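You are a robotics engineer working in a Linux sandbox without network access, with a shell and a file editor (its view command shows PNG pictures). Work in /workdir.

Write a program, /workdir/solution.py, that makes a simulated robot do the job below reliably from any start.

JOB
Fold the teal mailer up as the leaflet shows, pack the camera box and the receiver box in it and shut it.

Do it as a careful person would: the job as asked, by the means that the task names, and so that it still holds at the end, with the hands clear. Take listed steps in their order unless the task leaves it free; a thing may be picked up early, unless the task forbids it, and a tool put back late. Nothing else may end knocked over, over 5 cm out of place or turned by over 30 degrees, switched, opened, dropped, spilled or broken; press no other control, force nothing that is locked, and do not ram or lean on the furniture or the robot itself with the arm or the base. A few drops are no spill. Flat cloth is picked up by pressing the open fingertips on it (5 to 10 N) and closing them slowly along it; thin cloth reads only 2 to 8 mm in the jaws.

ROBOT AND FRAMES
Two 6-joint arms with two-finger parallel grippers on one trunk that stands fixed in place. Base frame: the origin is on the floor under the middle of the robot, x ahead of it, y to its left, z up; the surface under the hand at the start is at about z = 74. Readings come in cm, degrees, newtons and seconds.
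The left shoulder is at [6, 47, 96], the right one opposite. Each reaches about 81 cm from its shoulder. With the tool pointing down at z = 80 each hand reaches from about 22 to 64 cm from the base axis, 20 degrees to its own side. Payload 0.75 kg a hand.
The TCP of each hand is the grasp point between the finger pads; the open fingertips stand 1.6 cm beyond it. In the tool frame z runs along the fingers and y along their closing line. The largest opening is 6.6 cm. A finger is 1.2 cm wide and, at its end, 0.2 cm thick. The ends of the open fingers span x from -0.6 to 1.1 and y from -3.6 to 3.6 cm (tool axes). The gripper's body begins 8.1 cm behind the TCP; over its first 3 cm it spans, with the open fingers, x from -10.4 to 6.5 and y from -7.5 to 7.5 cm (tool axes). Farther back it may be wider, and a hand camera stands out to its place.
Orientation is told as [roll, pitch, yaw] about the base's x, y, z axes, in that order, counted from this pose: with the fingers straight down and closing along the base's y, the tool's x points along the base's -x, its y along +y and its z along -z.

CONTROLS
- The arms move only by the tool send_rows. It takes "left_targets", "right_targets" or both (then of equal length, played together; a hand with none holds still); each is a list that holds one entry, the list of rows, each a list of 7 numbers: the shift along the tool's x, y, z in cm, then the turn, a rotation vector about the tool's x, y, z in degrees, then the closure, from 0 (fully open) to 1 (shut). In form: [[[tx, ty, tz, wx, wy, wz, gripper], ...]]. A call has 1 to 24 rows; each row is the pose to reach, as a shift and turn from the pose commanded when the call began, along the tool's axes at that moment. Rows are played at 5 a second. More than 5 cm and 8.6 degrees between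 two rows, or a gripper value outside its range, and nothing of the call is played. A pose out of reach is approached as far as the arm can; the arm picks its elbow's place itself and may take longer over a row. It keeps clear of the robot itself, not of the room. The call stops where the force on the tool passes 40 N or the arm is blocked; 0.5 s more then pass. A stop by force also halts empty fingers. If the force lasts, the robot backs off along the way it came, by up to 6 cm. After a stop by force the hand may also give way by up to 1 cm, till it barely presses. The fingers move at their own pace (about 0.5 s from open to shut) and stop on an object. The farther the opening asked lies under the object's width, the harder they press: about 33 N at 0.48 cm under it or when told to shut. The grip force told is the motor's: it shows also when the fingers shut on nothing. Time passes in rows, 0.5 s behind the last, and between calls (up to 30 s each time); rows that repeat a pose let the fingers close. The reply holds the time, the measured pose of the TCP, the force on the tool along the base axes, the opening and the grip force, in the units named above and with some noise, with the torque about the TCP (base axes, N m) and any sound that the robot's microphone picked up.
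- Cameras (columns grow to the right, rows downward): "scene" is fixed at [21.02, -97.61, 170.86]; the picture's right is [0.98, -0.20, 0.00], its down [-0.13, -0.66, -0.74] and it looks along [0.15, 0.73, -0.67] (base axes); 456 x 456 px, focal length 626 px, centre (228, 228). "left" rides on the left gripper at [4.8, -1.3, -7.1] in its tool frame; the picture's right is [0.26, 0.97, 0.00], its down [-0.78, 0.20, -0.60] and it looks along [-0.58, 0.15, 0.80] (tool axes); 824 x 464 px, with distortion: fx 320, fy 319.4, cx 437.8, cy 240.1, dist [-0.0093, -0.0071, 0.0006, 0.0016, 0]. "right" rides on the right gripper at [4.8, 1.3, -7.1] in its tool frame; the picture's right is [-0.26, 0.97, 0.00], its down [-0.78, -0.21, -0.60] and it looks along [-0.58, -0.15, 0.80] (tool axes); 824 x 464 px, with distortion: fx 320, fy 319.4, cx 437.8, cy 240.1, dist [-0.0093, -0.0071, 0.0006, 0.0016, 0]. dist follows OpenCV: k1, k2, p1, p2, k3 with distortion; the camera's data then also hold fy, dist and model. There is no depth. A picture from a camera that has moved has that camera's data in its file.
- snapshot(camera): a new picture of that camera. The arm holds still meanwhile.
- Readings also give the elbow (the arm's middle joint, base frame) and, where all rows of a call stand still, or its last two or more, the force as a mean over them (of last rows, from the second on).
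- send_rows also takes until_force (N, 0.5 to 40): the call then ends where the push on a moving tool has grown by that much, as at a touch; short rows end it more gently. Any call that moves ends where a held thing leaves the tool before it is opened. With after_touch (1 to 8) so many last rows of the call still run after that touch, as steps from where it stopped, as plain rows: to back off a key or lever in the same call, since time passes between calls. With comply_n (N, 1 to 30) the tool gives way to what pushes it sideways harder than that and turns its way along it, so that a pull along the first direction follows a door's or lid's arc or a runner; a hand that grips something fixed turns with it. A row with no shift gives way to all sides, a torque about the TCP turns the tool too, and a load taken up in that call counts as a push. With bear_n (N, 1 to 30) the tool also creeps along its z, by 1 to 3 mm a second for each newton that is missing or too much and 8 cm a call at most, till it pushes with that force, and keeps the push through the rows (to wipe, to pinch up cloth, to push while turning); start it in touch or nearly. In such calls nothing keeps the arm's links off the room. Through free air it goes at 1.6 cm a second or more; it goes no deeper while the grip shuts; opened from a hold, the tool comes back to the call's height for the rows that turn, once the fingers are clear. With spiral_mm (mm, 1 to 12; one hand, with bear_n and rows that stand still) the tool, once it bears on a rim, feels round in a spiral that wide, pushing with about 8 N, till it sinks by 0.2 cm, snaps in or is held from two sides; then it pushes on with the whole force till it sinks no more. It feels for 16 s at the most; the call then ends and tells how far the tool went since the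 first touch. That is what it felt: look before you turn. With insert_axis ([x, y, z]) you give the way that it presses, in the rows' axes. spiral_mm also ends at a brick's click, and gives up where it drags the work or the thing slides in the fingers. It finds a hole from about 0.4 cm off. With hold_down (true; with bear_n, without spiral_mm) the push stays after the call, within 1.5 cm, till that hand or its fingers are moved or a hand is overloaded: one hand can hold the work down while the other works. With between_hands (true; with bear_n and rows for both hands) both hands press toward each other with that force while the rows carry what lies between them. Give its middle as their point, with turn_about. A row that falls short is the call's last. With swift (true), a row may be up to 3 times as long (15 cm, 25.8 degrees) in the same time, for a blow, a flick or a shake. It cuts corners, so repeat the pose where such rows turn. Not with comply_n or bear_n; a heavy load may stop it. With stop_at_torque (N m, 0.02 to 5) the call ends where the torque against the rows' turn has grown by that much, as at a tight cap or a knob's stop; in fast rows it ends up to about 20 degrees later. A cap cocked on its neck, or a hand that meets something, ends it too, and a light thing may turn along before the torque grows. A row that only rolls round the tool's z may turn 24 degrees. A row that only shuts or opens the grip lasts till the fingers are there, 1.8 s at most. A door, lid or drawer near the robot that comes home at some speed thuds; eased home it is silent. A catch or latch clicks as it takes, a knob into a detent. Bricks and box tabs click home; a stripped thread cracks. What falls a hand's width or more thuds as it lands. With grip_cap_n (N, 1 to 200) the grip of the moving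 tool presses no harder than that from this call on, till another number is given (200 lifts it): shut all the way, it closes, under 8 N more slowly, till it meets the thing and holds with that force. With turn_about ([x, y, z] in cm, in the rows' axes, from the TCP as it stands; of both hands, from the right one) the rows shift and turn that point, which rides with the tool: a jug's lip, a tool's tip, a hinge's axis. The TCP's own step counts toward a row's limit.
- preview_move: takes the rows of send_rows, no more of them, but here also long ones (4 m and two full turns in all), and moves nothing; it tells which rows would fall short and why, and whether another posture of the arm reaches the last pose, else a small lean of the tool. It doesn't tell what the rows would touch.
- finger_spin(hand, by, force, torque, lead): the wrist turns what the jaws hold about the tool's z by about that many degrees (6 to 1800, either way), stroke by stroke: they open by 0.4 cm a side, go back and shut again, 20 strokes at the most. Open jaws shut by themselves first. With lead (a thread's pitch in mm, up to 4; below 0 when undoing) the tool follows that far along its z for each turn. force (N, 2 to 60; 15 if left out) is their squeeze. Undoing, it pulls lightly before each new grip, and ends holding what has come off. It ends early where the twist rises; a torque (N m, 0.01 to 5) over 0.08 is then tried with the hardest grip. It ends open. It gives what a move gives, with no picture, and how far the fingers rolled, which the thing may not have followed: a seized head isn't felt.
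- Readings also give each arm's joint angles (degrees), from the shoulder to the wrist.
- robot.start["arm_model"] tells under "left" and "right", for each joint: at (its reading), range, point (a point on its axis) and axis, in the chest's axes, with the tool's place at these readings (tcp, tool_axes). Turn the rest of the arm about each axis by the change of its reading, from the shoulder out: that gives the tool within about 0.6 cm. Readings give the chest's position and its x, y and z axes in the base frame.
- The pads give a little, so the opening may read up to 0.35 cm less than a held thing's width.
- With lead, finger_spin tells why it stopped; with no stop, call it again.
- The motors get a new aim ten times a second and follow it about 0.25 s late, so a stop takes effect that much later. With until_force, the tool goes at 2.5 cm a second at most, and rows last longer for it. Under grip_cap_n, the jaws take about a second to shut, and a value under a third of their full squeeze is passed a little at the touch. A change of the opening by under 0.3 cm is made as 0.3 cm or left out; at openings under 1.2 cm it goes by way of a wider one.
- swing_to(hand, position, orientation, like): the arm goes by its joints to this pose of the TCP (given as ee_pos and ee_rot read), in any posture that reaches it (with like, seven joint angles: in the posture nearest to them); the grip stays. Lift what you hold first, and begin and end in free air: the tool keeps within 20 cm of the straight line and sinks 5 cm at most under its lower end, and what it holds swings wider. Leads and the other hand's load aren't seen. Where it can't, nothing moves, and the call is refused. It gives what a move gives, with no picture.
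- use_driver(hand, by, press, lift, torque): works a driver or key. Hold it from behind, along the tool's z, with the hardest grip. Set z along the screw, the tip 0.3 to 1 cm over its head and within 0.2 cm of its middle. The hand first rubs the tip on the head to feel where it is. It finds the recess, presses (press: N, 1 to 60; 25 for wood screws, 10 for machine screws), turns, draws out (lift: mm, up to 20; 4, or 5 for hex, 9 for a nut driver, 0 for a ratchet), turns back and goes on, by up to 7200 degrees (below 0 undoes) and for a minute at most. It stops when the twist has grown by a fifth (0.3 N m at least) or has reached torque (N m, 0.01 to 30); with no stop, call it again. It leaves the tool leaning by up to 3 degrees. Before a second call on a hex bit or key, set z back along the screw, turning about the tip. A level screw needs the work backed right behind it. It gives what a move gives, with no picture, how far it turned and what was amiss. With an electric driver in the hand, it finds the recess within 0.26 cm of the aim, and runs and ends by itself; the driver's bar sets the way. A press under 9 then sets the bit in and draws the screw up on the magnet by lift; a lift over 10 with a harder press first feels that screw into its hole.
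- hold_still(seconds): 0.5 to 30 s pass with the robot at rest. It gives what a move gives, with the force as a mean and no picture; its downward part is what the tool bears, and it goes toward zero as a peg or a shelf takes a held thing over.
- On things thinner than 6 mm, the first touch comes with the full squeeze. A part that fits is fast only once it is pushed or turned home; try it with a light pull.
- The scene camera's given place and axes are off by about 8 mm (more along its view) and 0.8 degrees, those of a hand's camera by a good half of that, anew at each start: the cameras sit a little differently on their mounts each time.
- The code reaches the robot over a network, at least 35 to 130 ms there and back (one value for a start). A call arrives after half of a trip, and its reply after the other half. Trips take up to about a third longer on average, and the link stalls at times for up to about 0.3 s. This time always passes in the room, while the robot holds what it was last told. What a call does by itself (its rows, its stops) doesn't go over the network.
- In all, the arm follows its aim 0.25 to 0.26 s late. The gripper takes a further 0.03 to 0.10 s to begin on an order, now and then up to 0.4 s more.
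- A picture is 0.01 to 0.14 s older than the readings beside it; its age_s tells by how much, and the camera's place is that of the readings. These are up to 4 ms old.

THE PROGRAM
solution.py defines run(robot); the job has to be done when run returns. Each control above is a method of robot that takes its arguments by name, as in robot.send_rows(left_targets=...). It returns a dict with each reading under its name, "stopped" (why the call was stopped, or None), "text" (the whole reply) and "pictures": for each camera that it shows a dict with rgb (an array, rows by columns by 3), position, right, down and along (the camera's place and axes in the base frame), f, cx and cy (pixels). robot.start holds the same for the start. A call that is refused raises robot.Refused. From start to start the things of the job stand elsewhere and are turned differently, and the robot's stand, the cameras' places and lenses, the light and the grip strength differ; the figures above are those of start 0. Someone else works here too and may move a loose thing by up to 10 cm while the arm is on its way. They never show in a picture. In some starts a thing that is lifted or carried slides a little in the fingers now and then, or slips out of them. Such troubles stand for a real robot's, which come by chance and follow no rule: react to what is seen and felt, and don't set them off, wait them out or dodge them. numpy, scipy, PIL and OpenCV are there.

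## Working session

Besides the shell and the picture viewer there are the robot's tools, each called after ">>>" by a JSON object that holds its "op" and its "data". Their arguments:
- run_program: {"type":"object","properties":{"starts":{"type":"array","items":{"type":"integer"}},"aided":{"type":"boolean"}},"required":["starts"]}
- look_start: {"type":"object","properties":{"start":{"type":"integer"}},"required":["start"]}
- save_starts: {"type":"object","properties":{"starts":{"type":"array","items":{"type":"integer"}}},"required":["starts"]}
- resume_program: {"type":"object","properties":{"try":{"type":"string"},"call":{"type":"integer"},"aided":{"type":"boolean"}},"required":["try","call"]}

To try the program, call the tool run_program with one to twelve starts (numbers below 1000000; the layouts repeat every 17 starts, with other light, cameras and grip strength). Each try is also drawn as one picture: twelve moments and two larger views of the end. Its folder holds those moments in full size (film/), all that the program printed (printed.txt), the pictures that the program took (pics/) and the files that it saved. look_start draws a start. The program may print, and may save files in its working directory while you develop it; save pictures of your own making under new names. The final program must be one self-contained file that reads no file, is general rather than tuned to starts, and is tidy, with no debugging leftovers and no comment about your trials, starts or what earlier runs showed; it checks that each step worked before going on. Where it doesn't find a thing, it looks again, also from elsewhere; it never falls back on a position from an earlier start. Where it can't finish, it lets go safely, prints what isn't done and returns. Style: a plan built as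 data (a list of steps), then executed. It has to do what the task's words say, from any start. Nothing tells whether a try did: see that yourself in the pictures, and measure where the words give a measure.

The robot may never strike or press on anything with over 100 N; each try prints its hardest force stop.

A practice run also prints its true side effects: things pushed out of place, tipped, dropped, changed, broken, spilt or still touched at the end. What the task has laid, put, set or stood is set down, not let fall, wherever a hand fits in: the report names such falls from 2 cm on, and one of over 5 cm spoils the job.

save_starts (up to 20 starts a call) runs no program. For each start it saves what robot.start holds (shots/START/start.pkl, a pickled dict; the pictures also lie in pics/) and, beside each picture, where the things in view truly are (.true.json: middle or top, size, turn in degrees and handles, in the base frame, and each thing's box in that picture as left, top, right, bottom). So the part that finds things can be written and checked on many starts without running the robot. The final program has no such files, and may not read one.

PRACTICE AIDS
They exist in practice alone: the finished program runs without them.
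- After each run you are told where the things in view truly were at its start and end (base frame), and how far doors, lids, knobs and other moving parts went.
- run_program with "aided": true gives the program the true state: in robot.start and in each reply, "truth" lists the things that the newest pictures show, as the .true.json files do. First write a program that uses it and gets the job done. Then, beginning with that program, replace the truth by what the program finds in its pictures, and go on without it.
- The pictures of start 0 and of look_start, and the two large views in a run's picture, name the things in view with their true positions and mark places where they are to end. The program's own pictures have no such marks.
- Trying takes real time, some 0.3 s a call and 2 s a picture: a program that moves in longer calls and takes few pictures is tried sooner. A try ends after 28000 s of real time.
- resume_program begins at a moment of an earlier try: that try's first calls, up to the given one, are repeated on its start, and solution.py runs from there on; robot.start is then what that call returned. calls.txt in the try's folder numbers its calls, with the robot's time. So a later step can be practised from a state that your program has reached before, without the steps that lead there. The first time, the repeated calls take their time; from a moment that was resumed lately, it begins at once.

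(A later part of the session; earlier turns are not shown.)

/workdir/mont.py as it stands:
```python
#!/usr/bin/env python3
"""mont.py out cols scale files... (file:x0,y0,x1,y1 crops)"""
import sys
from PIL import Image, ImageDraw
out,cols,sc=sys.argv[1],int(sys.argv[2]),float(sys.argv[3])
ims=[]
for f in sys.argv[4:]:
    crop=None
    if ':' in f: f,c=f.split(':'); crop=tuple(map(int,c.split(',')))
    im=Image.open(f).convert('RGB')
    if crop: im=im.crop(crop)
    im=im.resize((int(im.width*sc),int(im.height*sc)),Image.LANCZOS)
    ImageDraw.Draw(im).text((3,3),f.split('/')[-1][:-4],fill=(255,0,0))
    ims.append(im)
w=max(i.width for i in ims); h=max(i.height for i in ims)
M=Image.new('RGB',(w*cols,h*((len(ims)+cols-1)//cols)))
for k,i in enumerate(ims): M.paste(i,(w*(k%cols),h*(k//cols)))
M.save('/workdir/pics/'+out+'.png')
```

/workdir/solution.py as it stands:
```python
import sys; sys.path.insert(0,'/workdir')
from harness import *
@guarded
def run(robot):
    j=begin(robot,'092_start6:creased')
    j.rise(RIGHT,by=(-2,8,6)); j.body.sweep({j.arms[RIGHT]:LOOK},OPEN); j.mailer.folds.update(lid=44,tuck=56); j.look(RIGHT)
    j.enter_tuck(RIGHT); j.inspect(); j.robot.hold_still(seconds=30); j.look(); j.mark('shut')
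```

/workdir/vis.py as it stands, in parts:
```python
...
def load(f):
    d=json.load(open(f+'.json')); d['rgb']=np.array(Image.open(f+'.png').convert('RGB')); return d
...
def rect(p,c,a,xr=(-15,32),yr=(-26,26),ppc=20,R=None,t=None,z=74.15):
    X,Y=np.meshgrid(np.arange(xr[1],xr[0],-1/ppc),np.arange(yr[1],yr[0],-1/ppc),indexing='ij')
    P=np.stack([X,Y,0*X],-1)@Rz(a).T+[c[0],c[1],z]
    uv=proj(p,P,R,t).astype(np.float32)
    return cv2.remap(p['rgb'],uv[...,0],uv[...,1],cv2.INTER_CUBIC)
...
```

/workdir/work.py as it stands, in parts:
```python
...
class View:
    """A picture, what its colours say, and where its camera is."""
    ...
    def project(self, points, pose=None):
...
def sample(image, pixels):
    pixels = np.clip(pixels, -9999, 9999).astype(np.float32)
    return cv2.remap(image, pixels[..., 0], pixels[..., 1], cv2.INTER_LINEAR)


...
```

```bash
cd /workdir && cat sim.py o.sh build.py pic.py; for r in 027 031 082 083 084 086 090 092 094; do echo "--- $r"; cat runs/${r}_start6/solution.py | tail -n +4; done
```

```text
"""offline check: python3 sim.py [x y a]  (runs solution.py with ideal arms; prints tight spots)"""
import sys,os,inspect
from harness import *
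def seg(a,b): a,b=vec(*a),vec(*b); return list(np.linspace(a,b,2+int(np.linalg.norm(b-a)/.8)))
def handpts(w):
    P=[];N=[]
    def add(n,p): P.extend(p); N.extend([n]*len(p))
    for sy in (-1,1):
        for x0,x1 in ((-.28,-2.2),(.72,2.6)):
            for y0,y1 in ((w/2,w/2),(w/2+.2,w/2+3)):
                l=seg((x0,sy*y0,1.57),(x1,sy*y1,-6)); add('tip',l[:5]); add('finger',l[5:])
    for x in (-2,2):
        for z in (-6.7,-8.5): add('rail',seg((x,-7.5,z),(x,7.5,z)))
    for y in (-2.3,2.3):
        for z in (-9.5,-14): add('mount',seg((-3,y,z),(-10.4,y,z)))
        add('cam',seg((6.5,y,-7.2),(6.5,y,-10.5))+seg((3,y,-7.2),(6.5,y,-7.2)))
    for a in range(0,360,45): add('wrist',seg((4*cos(a),4*sin(a),-9),(4*cos(a),4*sin(a),-23)))
    return np.array(P),np.array(N)
def paneldist(m,P):
    F=m.frames(); o={}
    for n,pa in PANELS.items():
        L=(P-F[n][1])@F[n][0]; V=np.array(pa.outline); E=np.roll(V,-1,0)-V; D=L[:,None,:2]-V
        t=np.clip((D*E).sum(2)/(E*E).sum(1),0,1); d=np.linalg.norm(D-t[...,None]*E,axis=2).min(1)
        c=((V[:,1]>L[:,1:2])!=((V+E)[:,1]>L[:,1:2]))&(D[...,0]<E[:,0]*D[...,1]/np.where(E[:,1]==0,1e-9,E[:,1]))
        o[n]=np.hypot(np.where(c.sum(1)%2,0,d),L[:,2]-.15)-.15
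    return o
class Fake:
    fake=1
    class Refused(Exception): pass
    def __init__(s,place): s.start=pickle.load(open('/workdir/shots/6/start.pkl','rb')); s.place=place; s.calls=s.rows=0; s.W={}
    def hold_still(s,**k): return {}
    snapshot=hold_still
    def attach(s,j):
        s.j=j; b=j.body; s.start.pop('truth',0); j.robot.m=None
        if j.mailer is None or len(sys.argv)>3: j.mailer=Mailer(s.place)
        def survey():
            j.rest()
            for side,a in j.arms.items():
                for q in SURVEY: b.sweep({a:q},OPEN)
                j.rest(side)
        j.survey=survey; b.anchor=lambda a:None; b.settle=lambda *a,**k:None; b.play=s.play
        j.hand_view=j.scene_view=j.truth=j.note=j.mark=j.photo=lambda *a,**k:None; j.fake=True
        def look(*sides,unsure=()):
            for n in unsure: j.mailer.folds[n]=float(np.median(unsure[n]))
            return 999
        j.look=look
        SN={}; g0=work.goal; both=j.both; s.shown=None; s.morph=None
        def goal(*a,**k):
            g=g0(*a,**k); SN[id(g.point)]=(g,dict(j.mailer.folds)); return g
        work.goal=goal; import solution; solution.goal=goal
        def both2(plans,**k):
            n=max(map(len,plans.values())); end=dict(j.mailer.folds)
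            for i in range(n):
                G={sd:[gs[min(i,len(gs)-1)]] for sd,gs in plans.items()}; g=next(iter(G.values()))[0]
                s.morph=(s.shown or end,SN.get(id(g.point),(0,end))[1]); both(G,**k); s.calls-=i>0
            s.morph=None; j.mailer.folds.update(end)
        j.both=both2
    def play(s,paths,**kw):
        j=s.j; W={}; s.calls+=1; sw=inspect.stack()[1].function=='sweep'
        def warn(k,v,sg=1):
            if k not in W or sg*v<sg*W[k]: W[k]=v
            if os.environ.get('V') and os.environ['V'] in k: print(k,round(float(v),1),{SHORT[n]:round(x) for n,x in j.mailer.folds.items() if x},[(np.round(a.aim).astype(int).tolist(),j.tip_at(a.side).round(1).tolist()) for a in paths])
        for i in range(len(next(iter(paths.values())))):
            s.rows+=1
            if s.morph:
                u=(i+1)/len(next(iter(paths.values()))); j.mailer.folds.update({k:v+(s.morph[1][k]-v)*u for k,v in s.morph[0].items()})
            s.shown=dict(j.mailer.folds)
            for a,path in paths.items():
                q,a.opening,push=path[i]; h=a.name[0]; old=a.command
                if np.abs(q-a.aim).max()>20: warn(h+' jump',np.abs(q-a.aim).max(),-1)
                a.command=a.command_for(q,push); a.joints=q; a.rounding=0; a.width=a.opening; a.grip=8
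                if np.linalg.norm(a.command[0]-old[0])>4.9 or np.linalg.norm(turn_vector(old[1].T@a.command[1]))>8.5: warn(h+' ROW',0)
                if abs(q[4])<13: warn(h+' q4',abs(q[4]))
                m=np.minimum(q-JOINT_RANGE[:,0],JOINT_RANGE[:,1]-q)
                if m.min()<6: warn(h+' lim%d'%m.argmin(),m.min())
                p,R=a.true_pose(q); d=np.linalg.norm(p-20*R[:,2]-a.shoulder)
                if d>57.8: warn(h+' far',d,-1)
                P,N=handpts(a.opening); P=P@R.T+p; body=(N!='tip')&(N!='finger')
                if P[body,2].min()<75.5: warn(h+' table',P[body,2].min()-74)
                dp=np.maximum(P[:,0]-17.5,P[:,2]-83.3).min()
                if dp<1.5: warn(h+' plate',dp)
                if P[:,0].max()>58: warn(h+' leaflet',P[:,0].max(),-1)
                pts=a.chain(q)[0]; P=np.r_[P,[x+4*o for x in seg(pts[2],pts[3])[::3] for o in (EX,-EX,EY,-EY,-EZ)]]; N=np.r_[N,['forearm']*(len(P)-len(N))]
                for n,dd in paneldist(j.mailer,P).items():
                    dd=dd-1 if sw else np.where(N=='tip',9,dd); k=dd.argmin()
                    if dd[k]<(.5 if N[k]=='finger' else 1.2): warn('%s %s%s-%s'%(h,'SW'*sw,N[k],SHORT.get(n,n)),dd[k]+sw)
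            C=[]
            for a in j.arms.values():
                p,R=a.true_pose(a.aim); P,N=handpts(a.opening); C.append(P@R.T+p); C.append(N)
            D=np.linalg.norm(C[0][:,None]-C[2],axis=2); fing=np.isin(C[1],('tip','finger'))[:,None]&np.isin(C[3],('tip','finger'))
            for DD,lim in ((np.where(fing,9,D),2.5),(np.where(fing,D,9),1)):
                i0,i1=np.unravel_index(DD.argmin(),D.shape)
                if DD.min()<lim: warn('hands %s/%s'%(C[1][i0],C[3][i1]),DD.min())
        if W:
            w=' '.join([f'{f.function}:{f.lineno}' for f in inspect.stack()[2:8] if ('work.py' in f.filename or 'solution' in f.filename) and f.function not in ('go','both','move','approach','sweep')][:3])
            D=s.W.setdefault(w,{})
            for k,v in W.items(): D[k]=round(float(v if k not in D else (max if k.split()[-1] in ('jump','far','leaflet') else min)(v,D[k])),1)
if __name__=='__main__':
    os.makedirs('/tmp/fk',exist_ok=True); os.chdir('/tmp/fk')
    for f in os.listdir('.'): os.remove(f)
    import solution
    F=Fake([float(x) for x in sys.argv[1:4]] or [33.6,1.6,-14]); solution.run(F); [print(k,str(v).replace("'",'')) for k,v in F.W.items()]; print('calls',F.calls,'rows',F.rows)
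#!/bin/bash
d=$(ls -d /workdir/runs/* | tail -${2:-1} | head -1); echo $d; cat $d/out.txt | sed 's/\[ */[/g; s/  */ /g' | ${1:-cat}
import glob
src=''.join(open(f).read() for f in sorted(glob.glob('/workdir/src/*.py')))
open('/workdir/work.py','w').write(src)
from harness import *
import json
from PIL import Image
def loadpic(f):
    d=json.load(open(f[:-4]+'.json')); d['rgb']=np.array(Image.open(f).convert('RGB')); return d
def jobof(mark):
    r,n=mark.split(':'); return pickle.load(open('/workdir/runs/%s/mark_%s.pkl'%(r,n),'rb'))[0]
--- 027
def run(robot):
    j=begin(robot)
    e=j.survey(); j.truth(); out('cal',e,j.mailer.place,j.scene_error)
    for a in j.arms.values(): out(a.offsets,a.shift,a.tool_shift,a.camera_error)
    j.mark('cal')
    j.peel(RIGHT,(18,13.55),(0,1),tool(0,30),5.38,28); j.truth(); j.rest(RIGHT)
    j.peel(LEFT,(-11.9,4.5),(-1,0),tool(-90,10),6.25,50); j.truth()
    j.peel(LEFT,(0,22.43),(0,1),tool(0),6.13,50); j.truth(); j.rest(LEFT)
    j.peel(RIGHT,(0,22.43),(0,1),tool(0),6.13,50); j.truth(); j.rest(RIGHT)
--- 031
def run(robot):
    j=begin(robot,'027_start6:cal')
    j.slide((30,0,0)); j.inspect(); j.mark('slid')
    j.peel(RIGHT,(18,13.55),(0,1),tool(0,25),5.38,28); j.inspect({('wing',-1):range(0,30,5)})
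    j.peel(LEFT,(18,13.55),(0,1),tool(0,25),5.38,28); j.inspect({('wing',1):range(0,30,5)}); j.mark('wing')
    j.start_back(LEFT); j.inspect({'back':range(0,90,5)})
    j.slide((37.5,0,0)); j.inspect(); j.mark('B45')
    j.peel(LEFT,(-11.9,4.5),(-1,0),tool(-90,10),6.25,48); j.inspect({'front':range(0,40,5)})
--- 082
def run(robot):
    j=begin(robot,'068_start6:ears')
    j.mailer.folds.update({'front':88,'back':81})
    for side in (LEFT,):
        j.hold(-side,*ON_FLOOR)
        j.roll_wall(side); j.mark('bent%d'%side)
        j.lock_wall(side); j.inspect(); j.mailer.folds.update({'front':88,'back':81}); j.mark('wall%d'%side)
--- 083
def run(robot):
    j=begin(robot,'082_start6:wall1')
    j.mailer.folds.update({'front':88,'back':87,('outer',1):90,('top',1):90,('inner',1):90})
    for side in (RIGHT,):
        j.hold(-side,*ON_FLOOR)
        j.roll_wall(side); j.mark('bent%d'%side)
        j.lock_wall(side); j.mailer.folds.update({('outer',side):90,('top',side):90,('inner',side):90}); j.inspect(); j.mark('wall%d'%side)
--- 084
def run(robot):
    j=begin(robot,'082_start6:wall1')
    j.mailer.folds.update({'front':88,'back':87,('outer',1):90,('top',1):90,('inner',1):90})
    for side in (RIGHT,):
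        j.hold(-side,*ON_FLOOR)
        j.roll_wall(side); j.mark('bent%d'%side)
        j.lock_wall(side); j.mailer.folds.update({('outer',side):90,('top',side):90,('inner',side):90}); j.inspect(); j.mark('wall%d'%side)
--- 086
def run(robot):
    j=begin(robot,'084_start6:wall-1')
    j.mailer.folds.update({'front':89,'back':89,'lid':0})
    for s in (1,-1): j.mailer.folds.update({(n,s):90 for n in ('outer','top','inner','front ear','back ear')})
    def fb(name):
        t=j.robot.things[name]; return vec(t['centre'][0]-.55,t['centre'][1]-.1,t['yaw'])
    j.find_box=fb
    for name in BOXES:
        side=BOXES[name].side
        j.pack(name); j.rest(side)
        out({k:(v['centre'],v['yaw']) for k,v in j.robot.things.items() if k in BOXES})
    del j.find_box; j.inspect(); j.mark('packed')
--- 090
def run(robot):
    j=begin(robot,'086_start6:packed')
    j.shift_tray((40,0,0)); j.inspect(); j.mark('shifted')
    j.enter_wings(); j.mailer.folds['lid']=35; j.inspect(); j.mailer.folds['lid']=35; j.mark('wings')
    j.crease_tuck(RIGHT); j.mark('creased')
    j.enter_tuck(RIGHT); j.inspect(); j.robot.hold_still(seconds=30); j.look(); j.mark('shut')
--- 092
def run(robot):
    j=begin(robot,'090_start6:wings')
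    j.mailer.folds['lid']=40
    j.hold_ridge(LEFT)
    j.crease_tuck(RIGHT); j.mark('creased')
    j.enter_tuck(RIGHT); j.inspect(); j.robot.hold_still(seconds=30); j.look(); j.mark('shut')
--- 094
def run(robot):
    j=begin(robot,'092_start6:creased')
    j.rise(RIGHT,by=(-2,8,6)); j.body.sweep({j.arms[RIGHT]:LOOK},OPEN); j.mailer.folds.update(lid=44,tuck=56); j.look(RIGHT)
    j.enter_tuck(RIGHT); j.inspect(); j.robot.hold_still(seconds=30); j.look(); j.mark('shut')
```

```bash
cd /workdir && nproc && free -g | head -2 && cat fake.py && ls runs/094_start6 && cat runs/094_start6/out.txt && python3 -c "
import json,glob
for s in range(17):
    T=json.load(open(glob.glob('shots/%d/pics/*scene.true.json'%s)[0]))
    T=T if isinstance(T,list) else T.get('things',T)
    o=[]
    for t in T:
        if 'now' in t: continue
        o.append('%s(%.0f,%.0f,%.0f)'%(t['name'][:8],t['centre'][0],t['centre'][1],t.get('yaw',0)))
    print(s,' '.join(o))
"
```

```text
2
               total        used        free      shared  buff/cache   available
Mem:               3           0           3           0           0           3
"""offline check of reach, wrist singularity and hand clearances"""
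import pickle,sys,os,warnings; warnings.simplefilter('ignore')
from lib import *
def handpts(g):
    w=3.3*(1-g); P=[]
    for sy in (-1,1):
        P+=[(x,sy*(w+.2),1.6) for x in (-.4,.8)]+[(x,sy*min(7.5,w+3.1),-4.7) for x in (-2.6,3)]
        P+=[(x,sy*7.5,z) for x in (-2,2) for z in (-6.7,-8.5)]+[(x,sy*2.3,z) for x in (-6,-10.4) for z in (-9.5,-14)]+[(6.5,sy*2,-7.6),(6.5,sy*2,-10),(3,sy*4,-14),(-3,sy*4,-14)]
    return np.array(P)
class Fake:
    class Refused(Exception): pass
    def __init__(s,start=6,pose=None):
        s.start=pickle.load(open('/workdir/shots/%d/start.pkl'%start,'rb')); s.s=dict(s.start); s.n=0; s.t=0
        s.q={h:qof(s.start,h) for h in SGN}; s.cmd={h:(np.array(s.start[h+'_ee_pos']),rpy2R(s.start[h+'_ee_rot'])) for h in SGN}; s.g={h:0 for h in SGN}
        m=[t for t in json.load(open('/workdir/shots/%d/pics/000_scene.true.json'%start))['things'] if t['name']=='teal mailer'][0]
        s.unbias=[]; s.act=dict(s.cmd); s.m=m; s.bot=None; s.start['truth']=[m]
        if pose: s.m.update(centre=[pose[0],pose[1],74.1],yaw=pose[2]-90)
    def reply(s):
        r=dict(stopped=None,clock=s.t)
        for h in SGN:
            p,R=s.act[h]; r.update({h+'_ee_pos':list(p),h+'_ee_rot':list(R2rpy(R)),h+'_force':[0,0,0],h+'_gripper_width':6.6*(1-s.g[h]),h+'_finger_force':0,h+'_joint angles':list(s.q[h][:2])+[0]+list(s.q[h][2:])})
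        if s.bot is not None and hasattr(s.bot,'c'): s.m.update(centre=[*s.bot.c[:2],74.1],yaw=s.bot.a-90)
        r['truth']=[s.m]; return r
    def snapshot(s,camera): return dict(truth=[s.m],pictures={camera:None})
    def hold_still(s,seconds): return s.reply()
    def send_rows(s,**kw):
        s.n+=1; W={}; base=dict(s.cmd); hs=[h for h in SGN if h+'_targets' in kw]
        def warn(k,v,big=False):
            if k not in W or (v>W[k] if big else v<W[k]): W[k]=v
        for i in range(len(kw[hs[0]+'_targets'][0])):
            s.t+=.2
            for h in hs:
                row=kw[h+'_targets'][0][i]; p0,R0_=base[h]; p=p0+R0_@row[:3]; R=R0_@rv(row[3:6]); s.cmd[h]=(p,R); s.g[h]=row[6]
                for c,pp,RR in s.unbias[-200:]:
                    if np.abs(c-p).max()<.01: p,R=pp,RR
                p=p+[0,0,max(0,74-(handpts(s.g[h])@R.T+p)[[0,1,16,17],2].min())]; s.act[h]=(p,R)
                c=[q for q in (ik(h,p,R),ik(h,p,R,True)) if q is not None]
                if not c: warn(h+' UNREACH',0); continue
                for q in c: q[[3,5]]+=360*np.round((s.q[h][[3,5]]-q[[3,5]])/360)
                q=min(c,key=lambda q:np.abs(q-s.q[h]).sum())
                if np.abs(q-s.q[h]).max()>22: warn(h+' jump',np.abs(q-s.q[h]).max(),1)
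                s.q[h]=q
                if abs(q[4])<14: warn(h+' q4',abs(q[4]))
                m=np.minimum(q-LIM[:,0],LIM[:,1]-q)
                if m.min()<6: warn(h+' lim%d'%m.argmin(),m.min())
                d=np.linalg.norm(p-20*R[:,2]-[6,47*SGN[h],96])
                if d>57.5: warn(h+' far',d,1)
                P=handpts(s.g[h])@R.T+p; body=P[np.r_[2:16,18:32]]
                if body[:,2].min()<75.5: warn(h+' table',body[:,2].min()-74)
                dp=np.maximum(P[:,0]-17.5,P[:,2]-83.3).min()
                if dp<1.5: warn(h+' plate',dp)
            A,B=[handpts(s.g[h])@s.act[h][1].T+s.act[h][0] for h in SGN]
            d=np.linalg.norm(A[:,None]-B,axis=2).min()
            if d<5: warn('hands',d)
        s.t+=.5
        if W:
            import inspect
            print('call',s.n,[f'{f.function}:{f.lineno}' for f in inspect.stack()[3:7] if 'dev' in f.filename or 'solution' in f.filename],{k:round(float(v),1) for k,v in W.items()},{h[0]:np.round(s.q[h]).astype(int).tolist() for h in hs})
        return s.reply()
if __name__=='__main__':
    os.makedirs('/tmp/fk',exist_ok=True); os.chdir('/tmp/fk')
    for f in os.listdir('.'): os.remove(f)
    sys.path.insert(0,'/workdir'); import lib, solution
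    F=Fake(int(sys.argv[1]) if len(sys.argv)>1 else 6,[float(x) for x in sys.argv[2:5]] or None); init=lib.Bot.__init__
    def i2(s,r): init(s,r); F.bot=s
    lib.Bot.__init__=i2
    solution.run(F); print('calls',F.n,'time %.0f'%F.t)
calls.txt
film
film.png
log.pkl
look_438.pkl
look_461.pkl
look_465.pkl
mark_pressed.pkl
mark_shut.pkl
out.txt
pics
printed.txt
solution.py
438 look [40.5 -0.3  3. ] d [-0.5 -0.2 -0. ] n 202 F=91/90 B=88/90 Lid=45/43 T=56/56 LFe=91/90 LBe=89/90 Lw=86/89 Lo=91/90 Lt=91/92 Li=90/87 RFe=93/90 RBe=84/90 Rw=85/88 Ro=91/90 Rt=90/94 Ri=90/86 0.2s
443 push 43 60 r tip[-1.5 -1.8 14.2] e[0.1 0.2 0. ] F[ 2 -1  4] w6.54/0 Lw=89 Lid=43 T=62
443  l tip[0.3 9.1 6.7] e[ 0.  -0.3  0. ] F[ 0  4 21] w0.00/22 
444 push 44 75 r tip[-2.  -1.8 13.3] e[-0.2  0.2 -0.2] F[ 6 -9  0] w5.77/0 Lid=46 T=73
444  l tip[0.3 9.1 6.7] e[ 0.  -0.3  0. ] F[ 1  3 20] w0.00/22 
445 push 46 90 r tip[-2.2 -1.8 12.4] e[-0.1  0.1 -0.2] F[ 5 -7  1] w4.87/1 Lid=49 T=90
445  l tip[0.3 9.1 6.7] e[ 0.  -0.3  0. ] F[ 1  4 20] w0.00/22 
446 push 48 105 r tip[-2.2 -1.8 11.7] e[ 0.1  0.2 -0.1] F[ 2 -6  2] w3.81/2 B=89 Lid=51 T=108
446  l tip[0.3 9.1 6.7] e[ 0.  -0.3  0. ] F[ 2  3 20] w0.00/22 
447 push 52 116 r tip[-2.3 -1.9 11.1] e[ 0.   0.1 -0.1] F[ 2 -9  0] w3.33/2 Lid=53 T=117
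447  l tip[0.3 9.1 6.7] e[ 0.  -0.3  0. ] F[ 2  3 21] w0.00/22 
448 push 57 116 r tip[-2.7 -1.8 10.4] e[ 0.1  0.1 -0. ] F[ 3 -8  1] w3.33/2 Lid=57 T=118
448  l tip[0.3 9.1 6.7] e[ 0.  -0.3  0. ] F[ 1  3 21] w0.00/22 
449 push 62 115 r tip[-3.  -1.8  9.7] e[0.1 0.2 0. ] F[-1 -3  5] w3.33/3 Lid=61 T=117
449  l tip[0.3 9.1 6.7] e[ 0.  -0.3  0. ] F[ 2  3 20] w0.00/22 
450 push 69 110 r tip[-3.4 -1.8  8.5] e[ 0.2  0.2 -0.1] F[-2 -1  5] w3.39/4 B=90 Lid=70 T=115
450  l tip[0.3 9.1 6.7] e[ 0.  -0.3  0. ] F[ 1  3 21] w0.00/22 
451 off r tip[-4.9 -1.6  8.2] e[ 0.4  0.4 -0.3] F[-1  6  4] w6.61/0 B=91 Lid=69 T=104
452 press r tip[-5.6 -1.5  7. ] e[ 0.1  0.4 -0.5] F[-1  5  4] w6.61/0 Rw=89 Lid=82 T=97
453 press r tip[-5.8 -1.6  5.9] e[ 0.2  0.4 -0.4] F[-6  9 12] w6.58/0 F=89 Lid=91 T=88
454 press r tip[-5.8 -1.6  5.9] e[ 0.2  0.4 -0.4] F[-5  8 22] w6.61/0 
MARK pressed call 454 t=938 Lo=90 Lt=92 Li=87 Ro=90 Rt=94 Ri=86 LFe=90 RFe=90 LBe=90 RBe=90 F=89 B=91 Lid=91 T=88 Lw=89 Rw=89
456 off  Lid=92 M=(41.1,-0.1,74.1,3.0,0)
461 look [40.5 -0.3  3. ] d [-0.6 -0.2 -0. ] n 387 F=91/89 B=90/91 Lid=101/92 T=110/88 LFe=91/90 LBe=84/90 Lw=86/89 Lo=89/90 Lt=91/92 Li=90/87 RFe=93/90 RBe=84/90 Rw=85/89 Ro=90/90 Rt=90/94 Ri=90/86 0.2s
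465 look [40.5 -0.2  2.9] d [-0.6 -0.1 -0.1] n 394 F=91/89 B=90/91 Lid=112/92 T=110/88 LFe=91/90 LBe=83/90 Lw=87/89 Lo=89/90 Lt=91/92 Li=90/87 RFe=93/90 RBe=84/90 Rw=86/89 Ro=90/90 Rt=89/94 Ri=90/86 0.2s
MARK shut call 465 t=0 Lo=90 Lt=92 Li=87 Ro=90 Rt=94 Ri=86 LFe=90 RFe=90 LBe=90 RBe=90 F=89 B=91 Lid=92 T=88 Lw=89 Rw=89Traceback (most recent call last):
  File "<string>", line 9, in <module>
    o.append('%s(%.0f,%.0f,%.0f)'%(t['name'][:8],t['centre'][0],t['centre'][1],t.get('yaw',0)))
                                                 ~^^^^^^^^^^
KeyError: 'centre'
```

```bash
cd /workdir && python3 -c "
import json,glob
for s in range(17):
    T=json.load(open(glob.glob('shots/%d/pics/*scene.true.json'%s)[0]))['things']
    o=[]
    for t in T:
        if 'now' in t: continue
        c=t.get('centre') or t.get('top')
        if c is None: o.append(str(t)[:100]); continue
        o.append('%s(%.0f,%.0f,%.0f)'%(t['name'][:12],c[0],c[1],t.get('yaw',0)+(90 if 'mailer' in t['name'] else 0)))
    print(s,' '.join(o))
"; python3 mont.py m17 6 0.6 shots/{0,1,2,3,4,5,6,7,8,9,10,11,12,13,14,15,16}/pics/000_scene.png
```

```text
0 teal mailer(32,-5,-16) camera box(31,27,-41) teal mailer (32,-5,-16) receiver box(36,-35,179)
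1 teal mailer(31,-8,-28) camera box(30,29,-140) teal mailer (31,-8,-28) receiver box(34,-37,47)
2 teal mailer(30,-1,30) camera box(30,29,31) teal mailer (30,-1,30) receiver box(27,-28,94)
3 teal mailer(39,-10,-31) camera box(37,28,-107) teal mailer (39,-11,-31) receiver box(42,-36,89)
4 teal mailer(39,18,37) camera box(36,41,19) teal mailer (40,18,37) receiver box(38,-27,18)
5 teal mailer(34,-10,-29) camera box(30,32,-13) teal mailer (35,-10,-29) receiver box(31,-41,28)
6 teal mailer(34,2,-14) camera box(30,33,107) teal mailer (34,2,-14) receiver box(32,-37,0)
7 teal mailer(35,-12,1) camera box(35,24,42) teal mailer (35,-12,1) receiver box(40,-41,33)
8 teal mailer(34,-9,-21) camera box(32,27,-23) teal mailer (34,-9,-21) receiver box(33,-41,-27)
9 teal mailer(38,-7,-37) camera box(35,30,111) teal mailer (39,-8,-37) receiver box(41,-36,-154)
10 teal mailer(41,13,27) camera box(34,42,169) teal mailer (42,13,27) receiver box(36,-25,-67)
11 teal mailer(36,4,31) camera box(34,33,-118) teal mailer (36,4,31) receiver box(32,-27,-146)
12 teal mailer(31,-7,20) camera box(40,20,120) teal mailer (32,-6,20) receiver box(32,-33,1)
13 teal mailer(34,7,1) camera box(38,40,51) teal mailer (34,7,1) receiver box(38,-23,99)
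14 teal mailer(32,2,-38) camera box(36,37,158) teal mailer (32,2,-38) receiver box(37,-32,-101)
15 teal mailer(32,6,-7) camera box(37,39,-154) teal mailer (33,6,-7) receiver box(30,-22,-36)
16 teal mailer(29,6,-4) camera box(32,39,-93) teal mailer (30,6,-4) receiver box(30,-24,-87)
```

View /workdir/pics/m17.png

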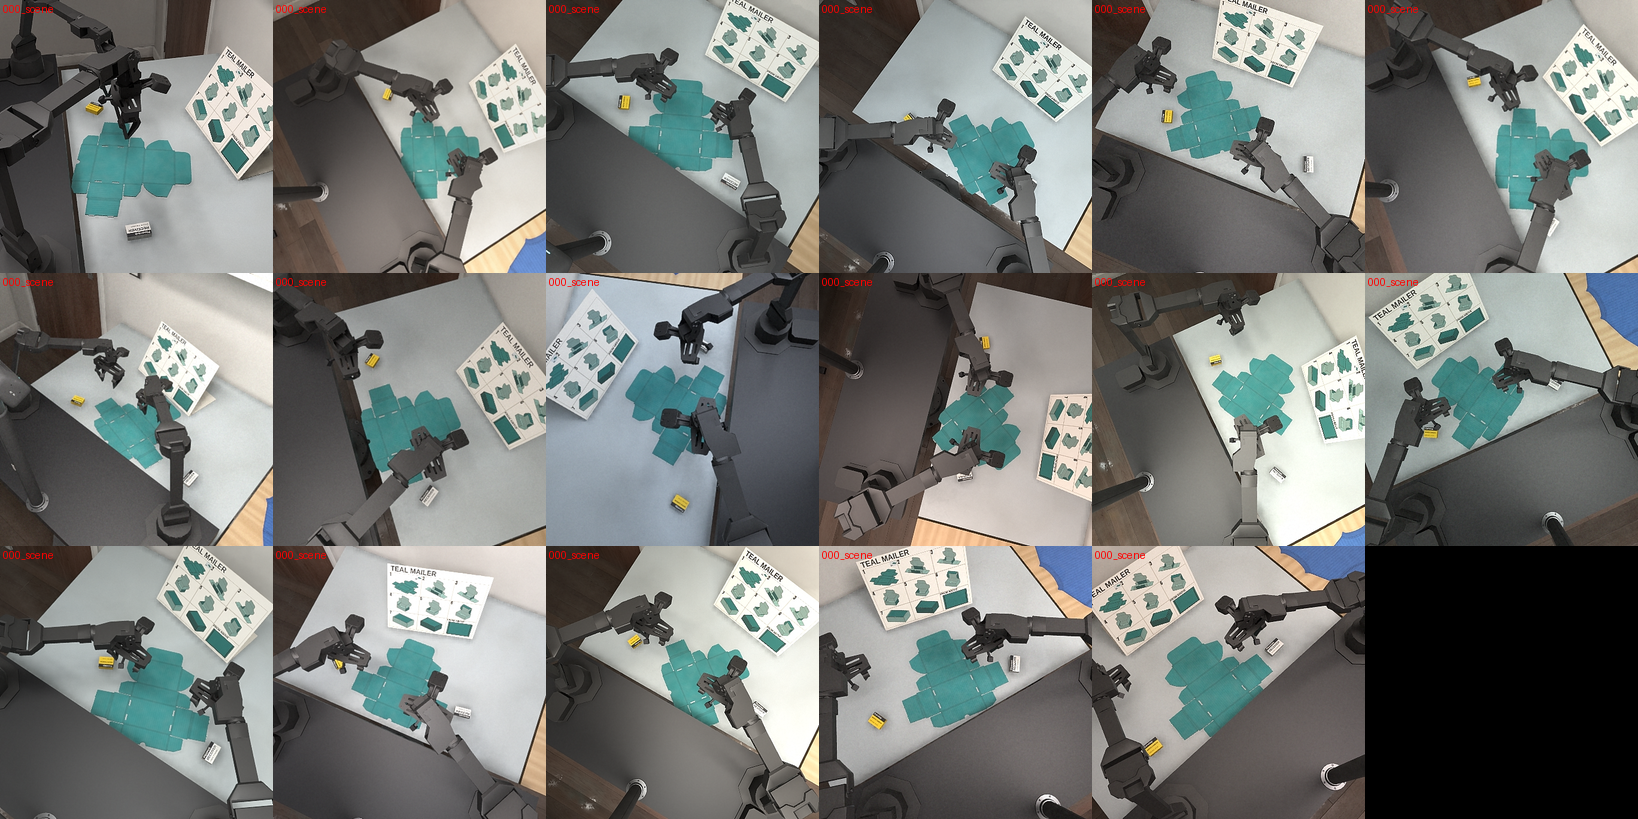

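```bash
cd /workdir && cat > t21.py <<'E'
from pic import *
ims=[]
for s in range(17):
    st=pickle.load(open('shots/%d/start.pkl'%s,'rb')); v=View(st['pictures']['scene'])
    x,y=np.meshgrid(np.arange(80,10,-.5),np.arange(70,-70,-.5),indexing='ij')
    im=sample(v.rgb,v.project(np.stack([x,y,np.full_like(x,74)],-1))).astype(np.uint8).copy()
    for yy in (-50,-42,42,50): im[::4,int((70-yy)*2)]=(255,0,0)
    for xx in (26,30,59): im[int((80-xx)*2),::4]=(255,0,0)
    cv2.putText(im,str(s),(3,14),0,.5,(255,255,0)); ims.append(im)
ims.append(ims[0]*0); ims+=[ims[0]*0]*2
Image.fromarray(np.vstack([np.hstack(ims[i:i+5]) for i in range(0,20,5)])).save('pics/rect.png')
E
python3 t21.py
```

```text
(no output)
```

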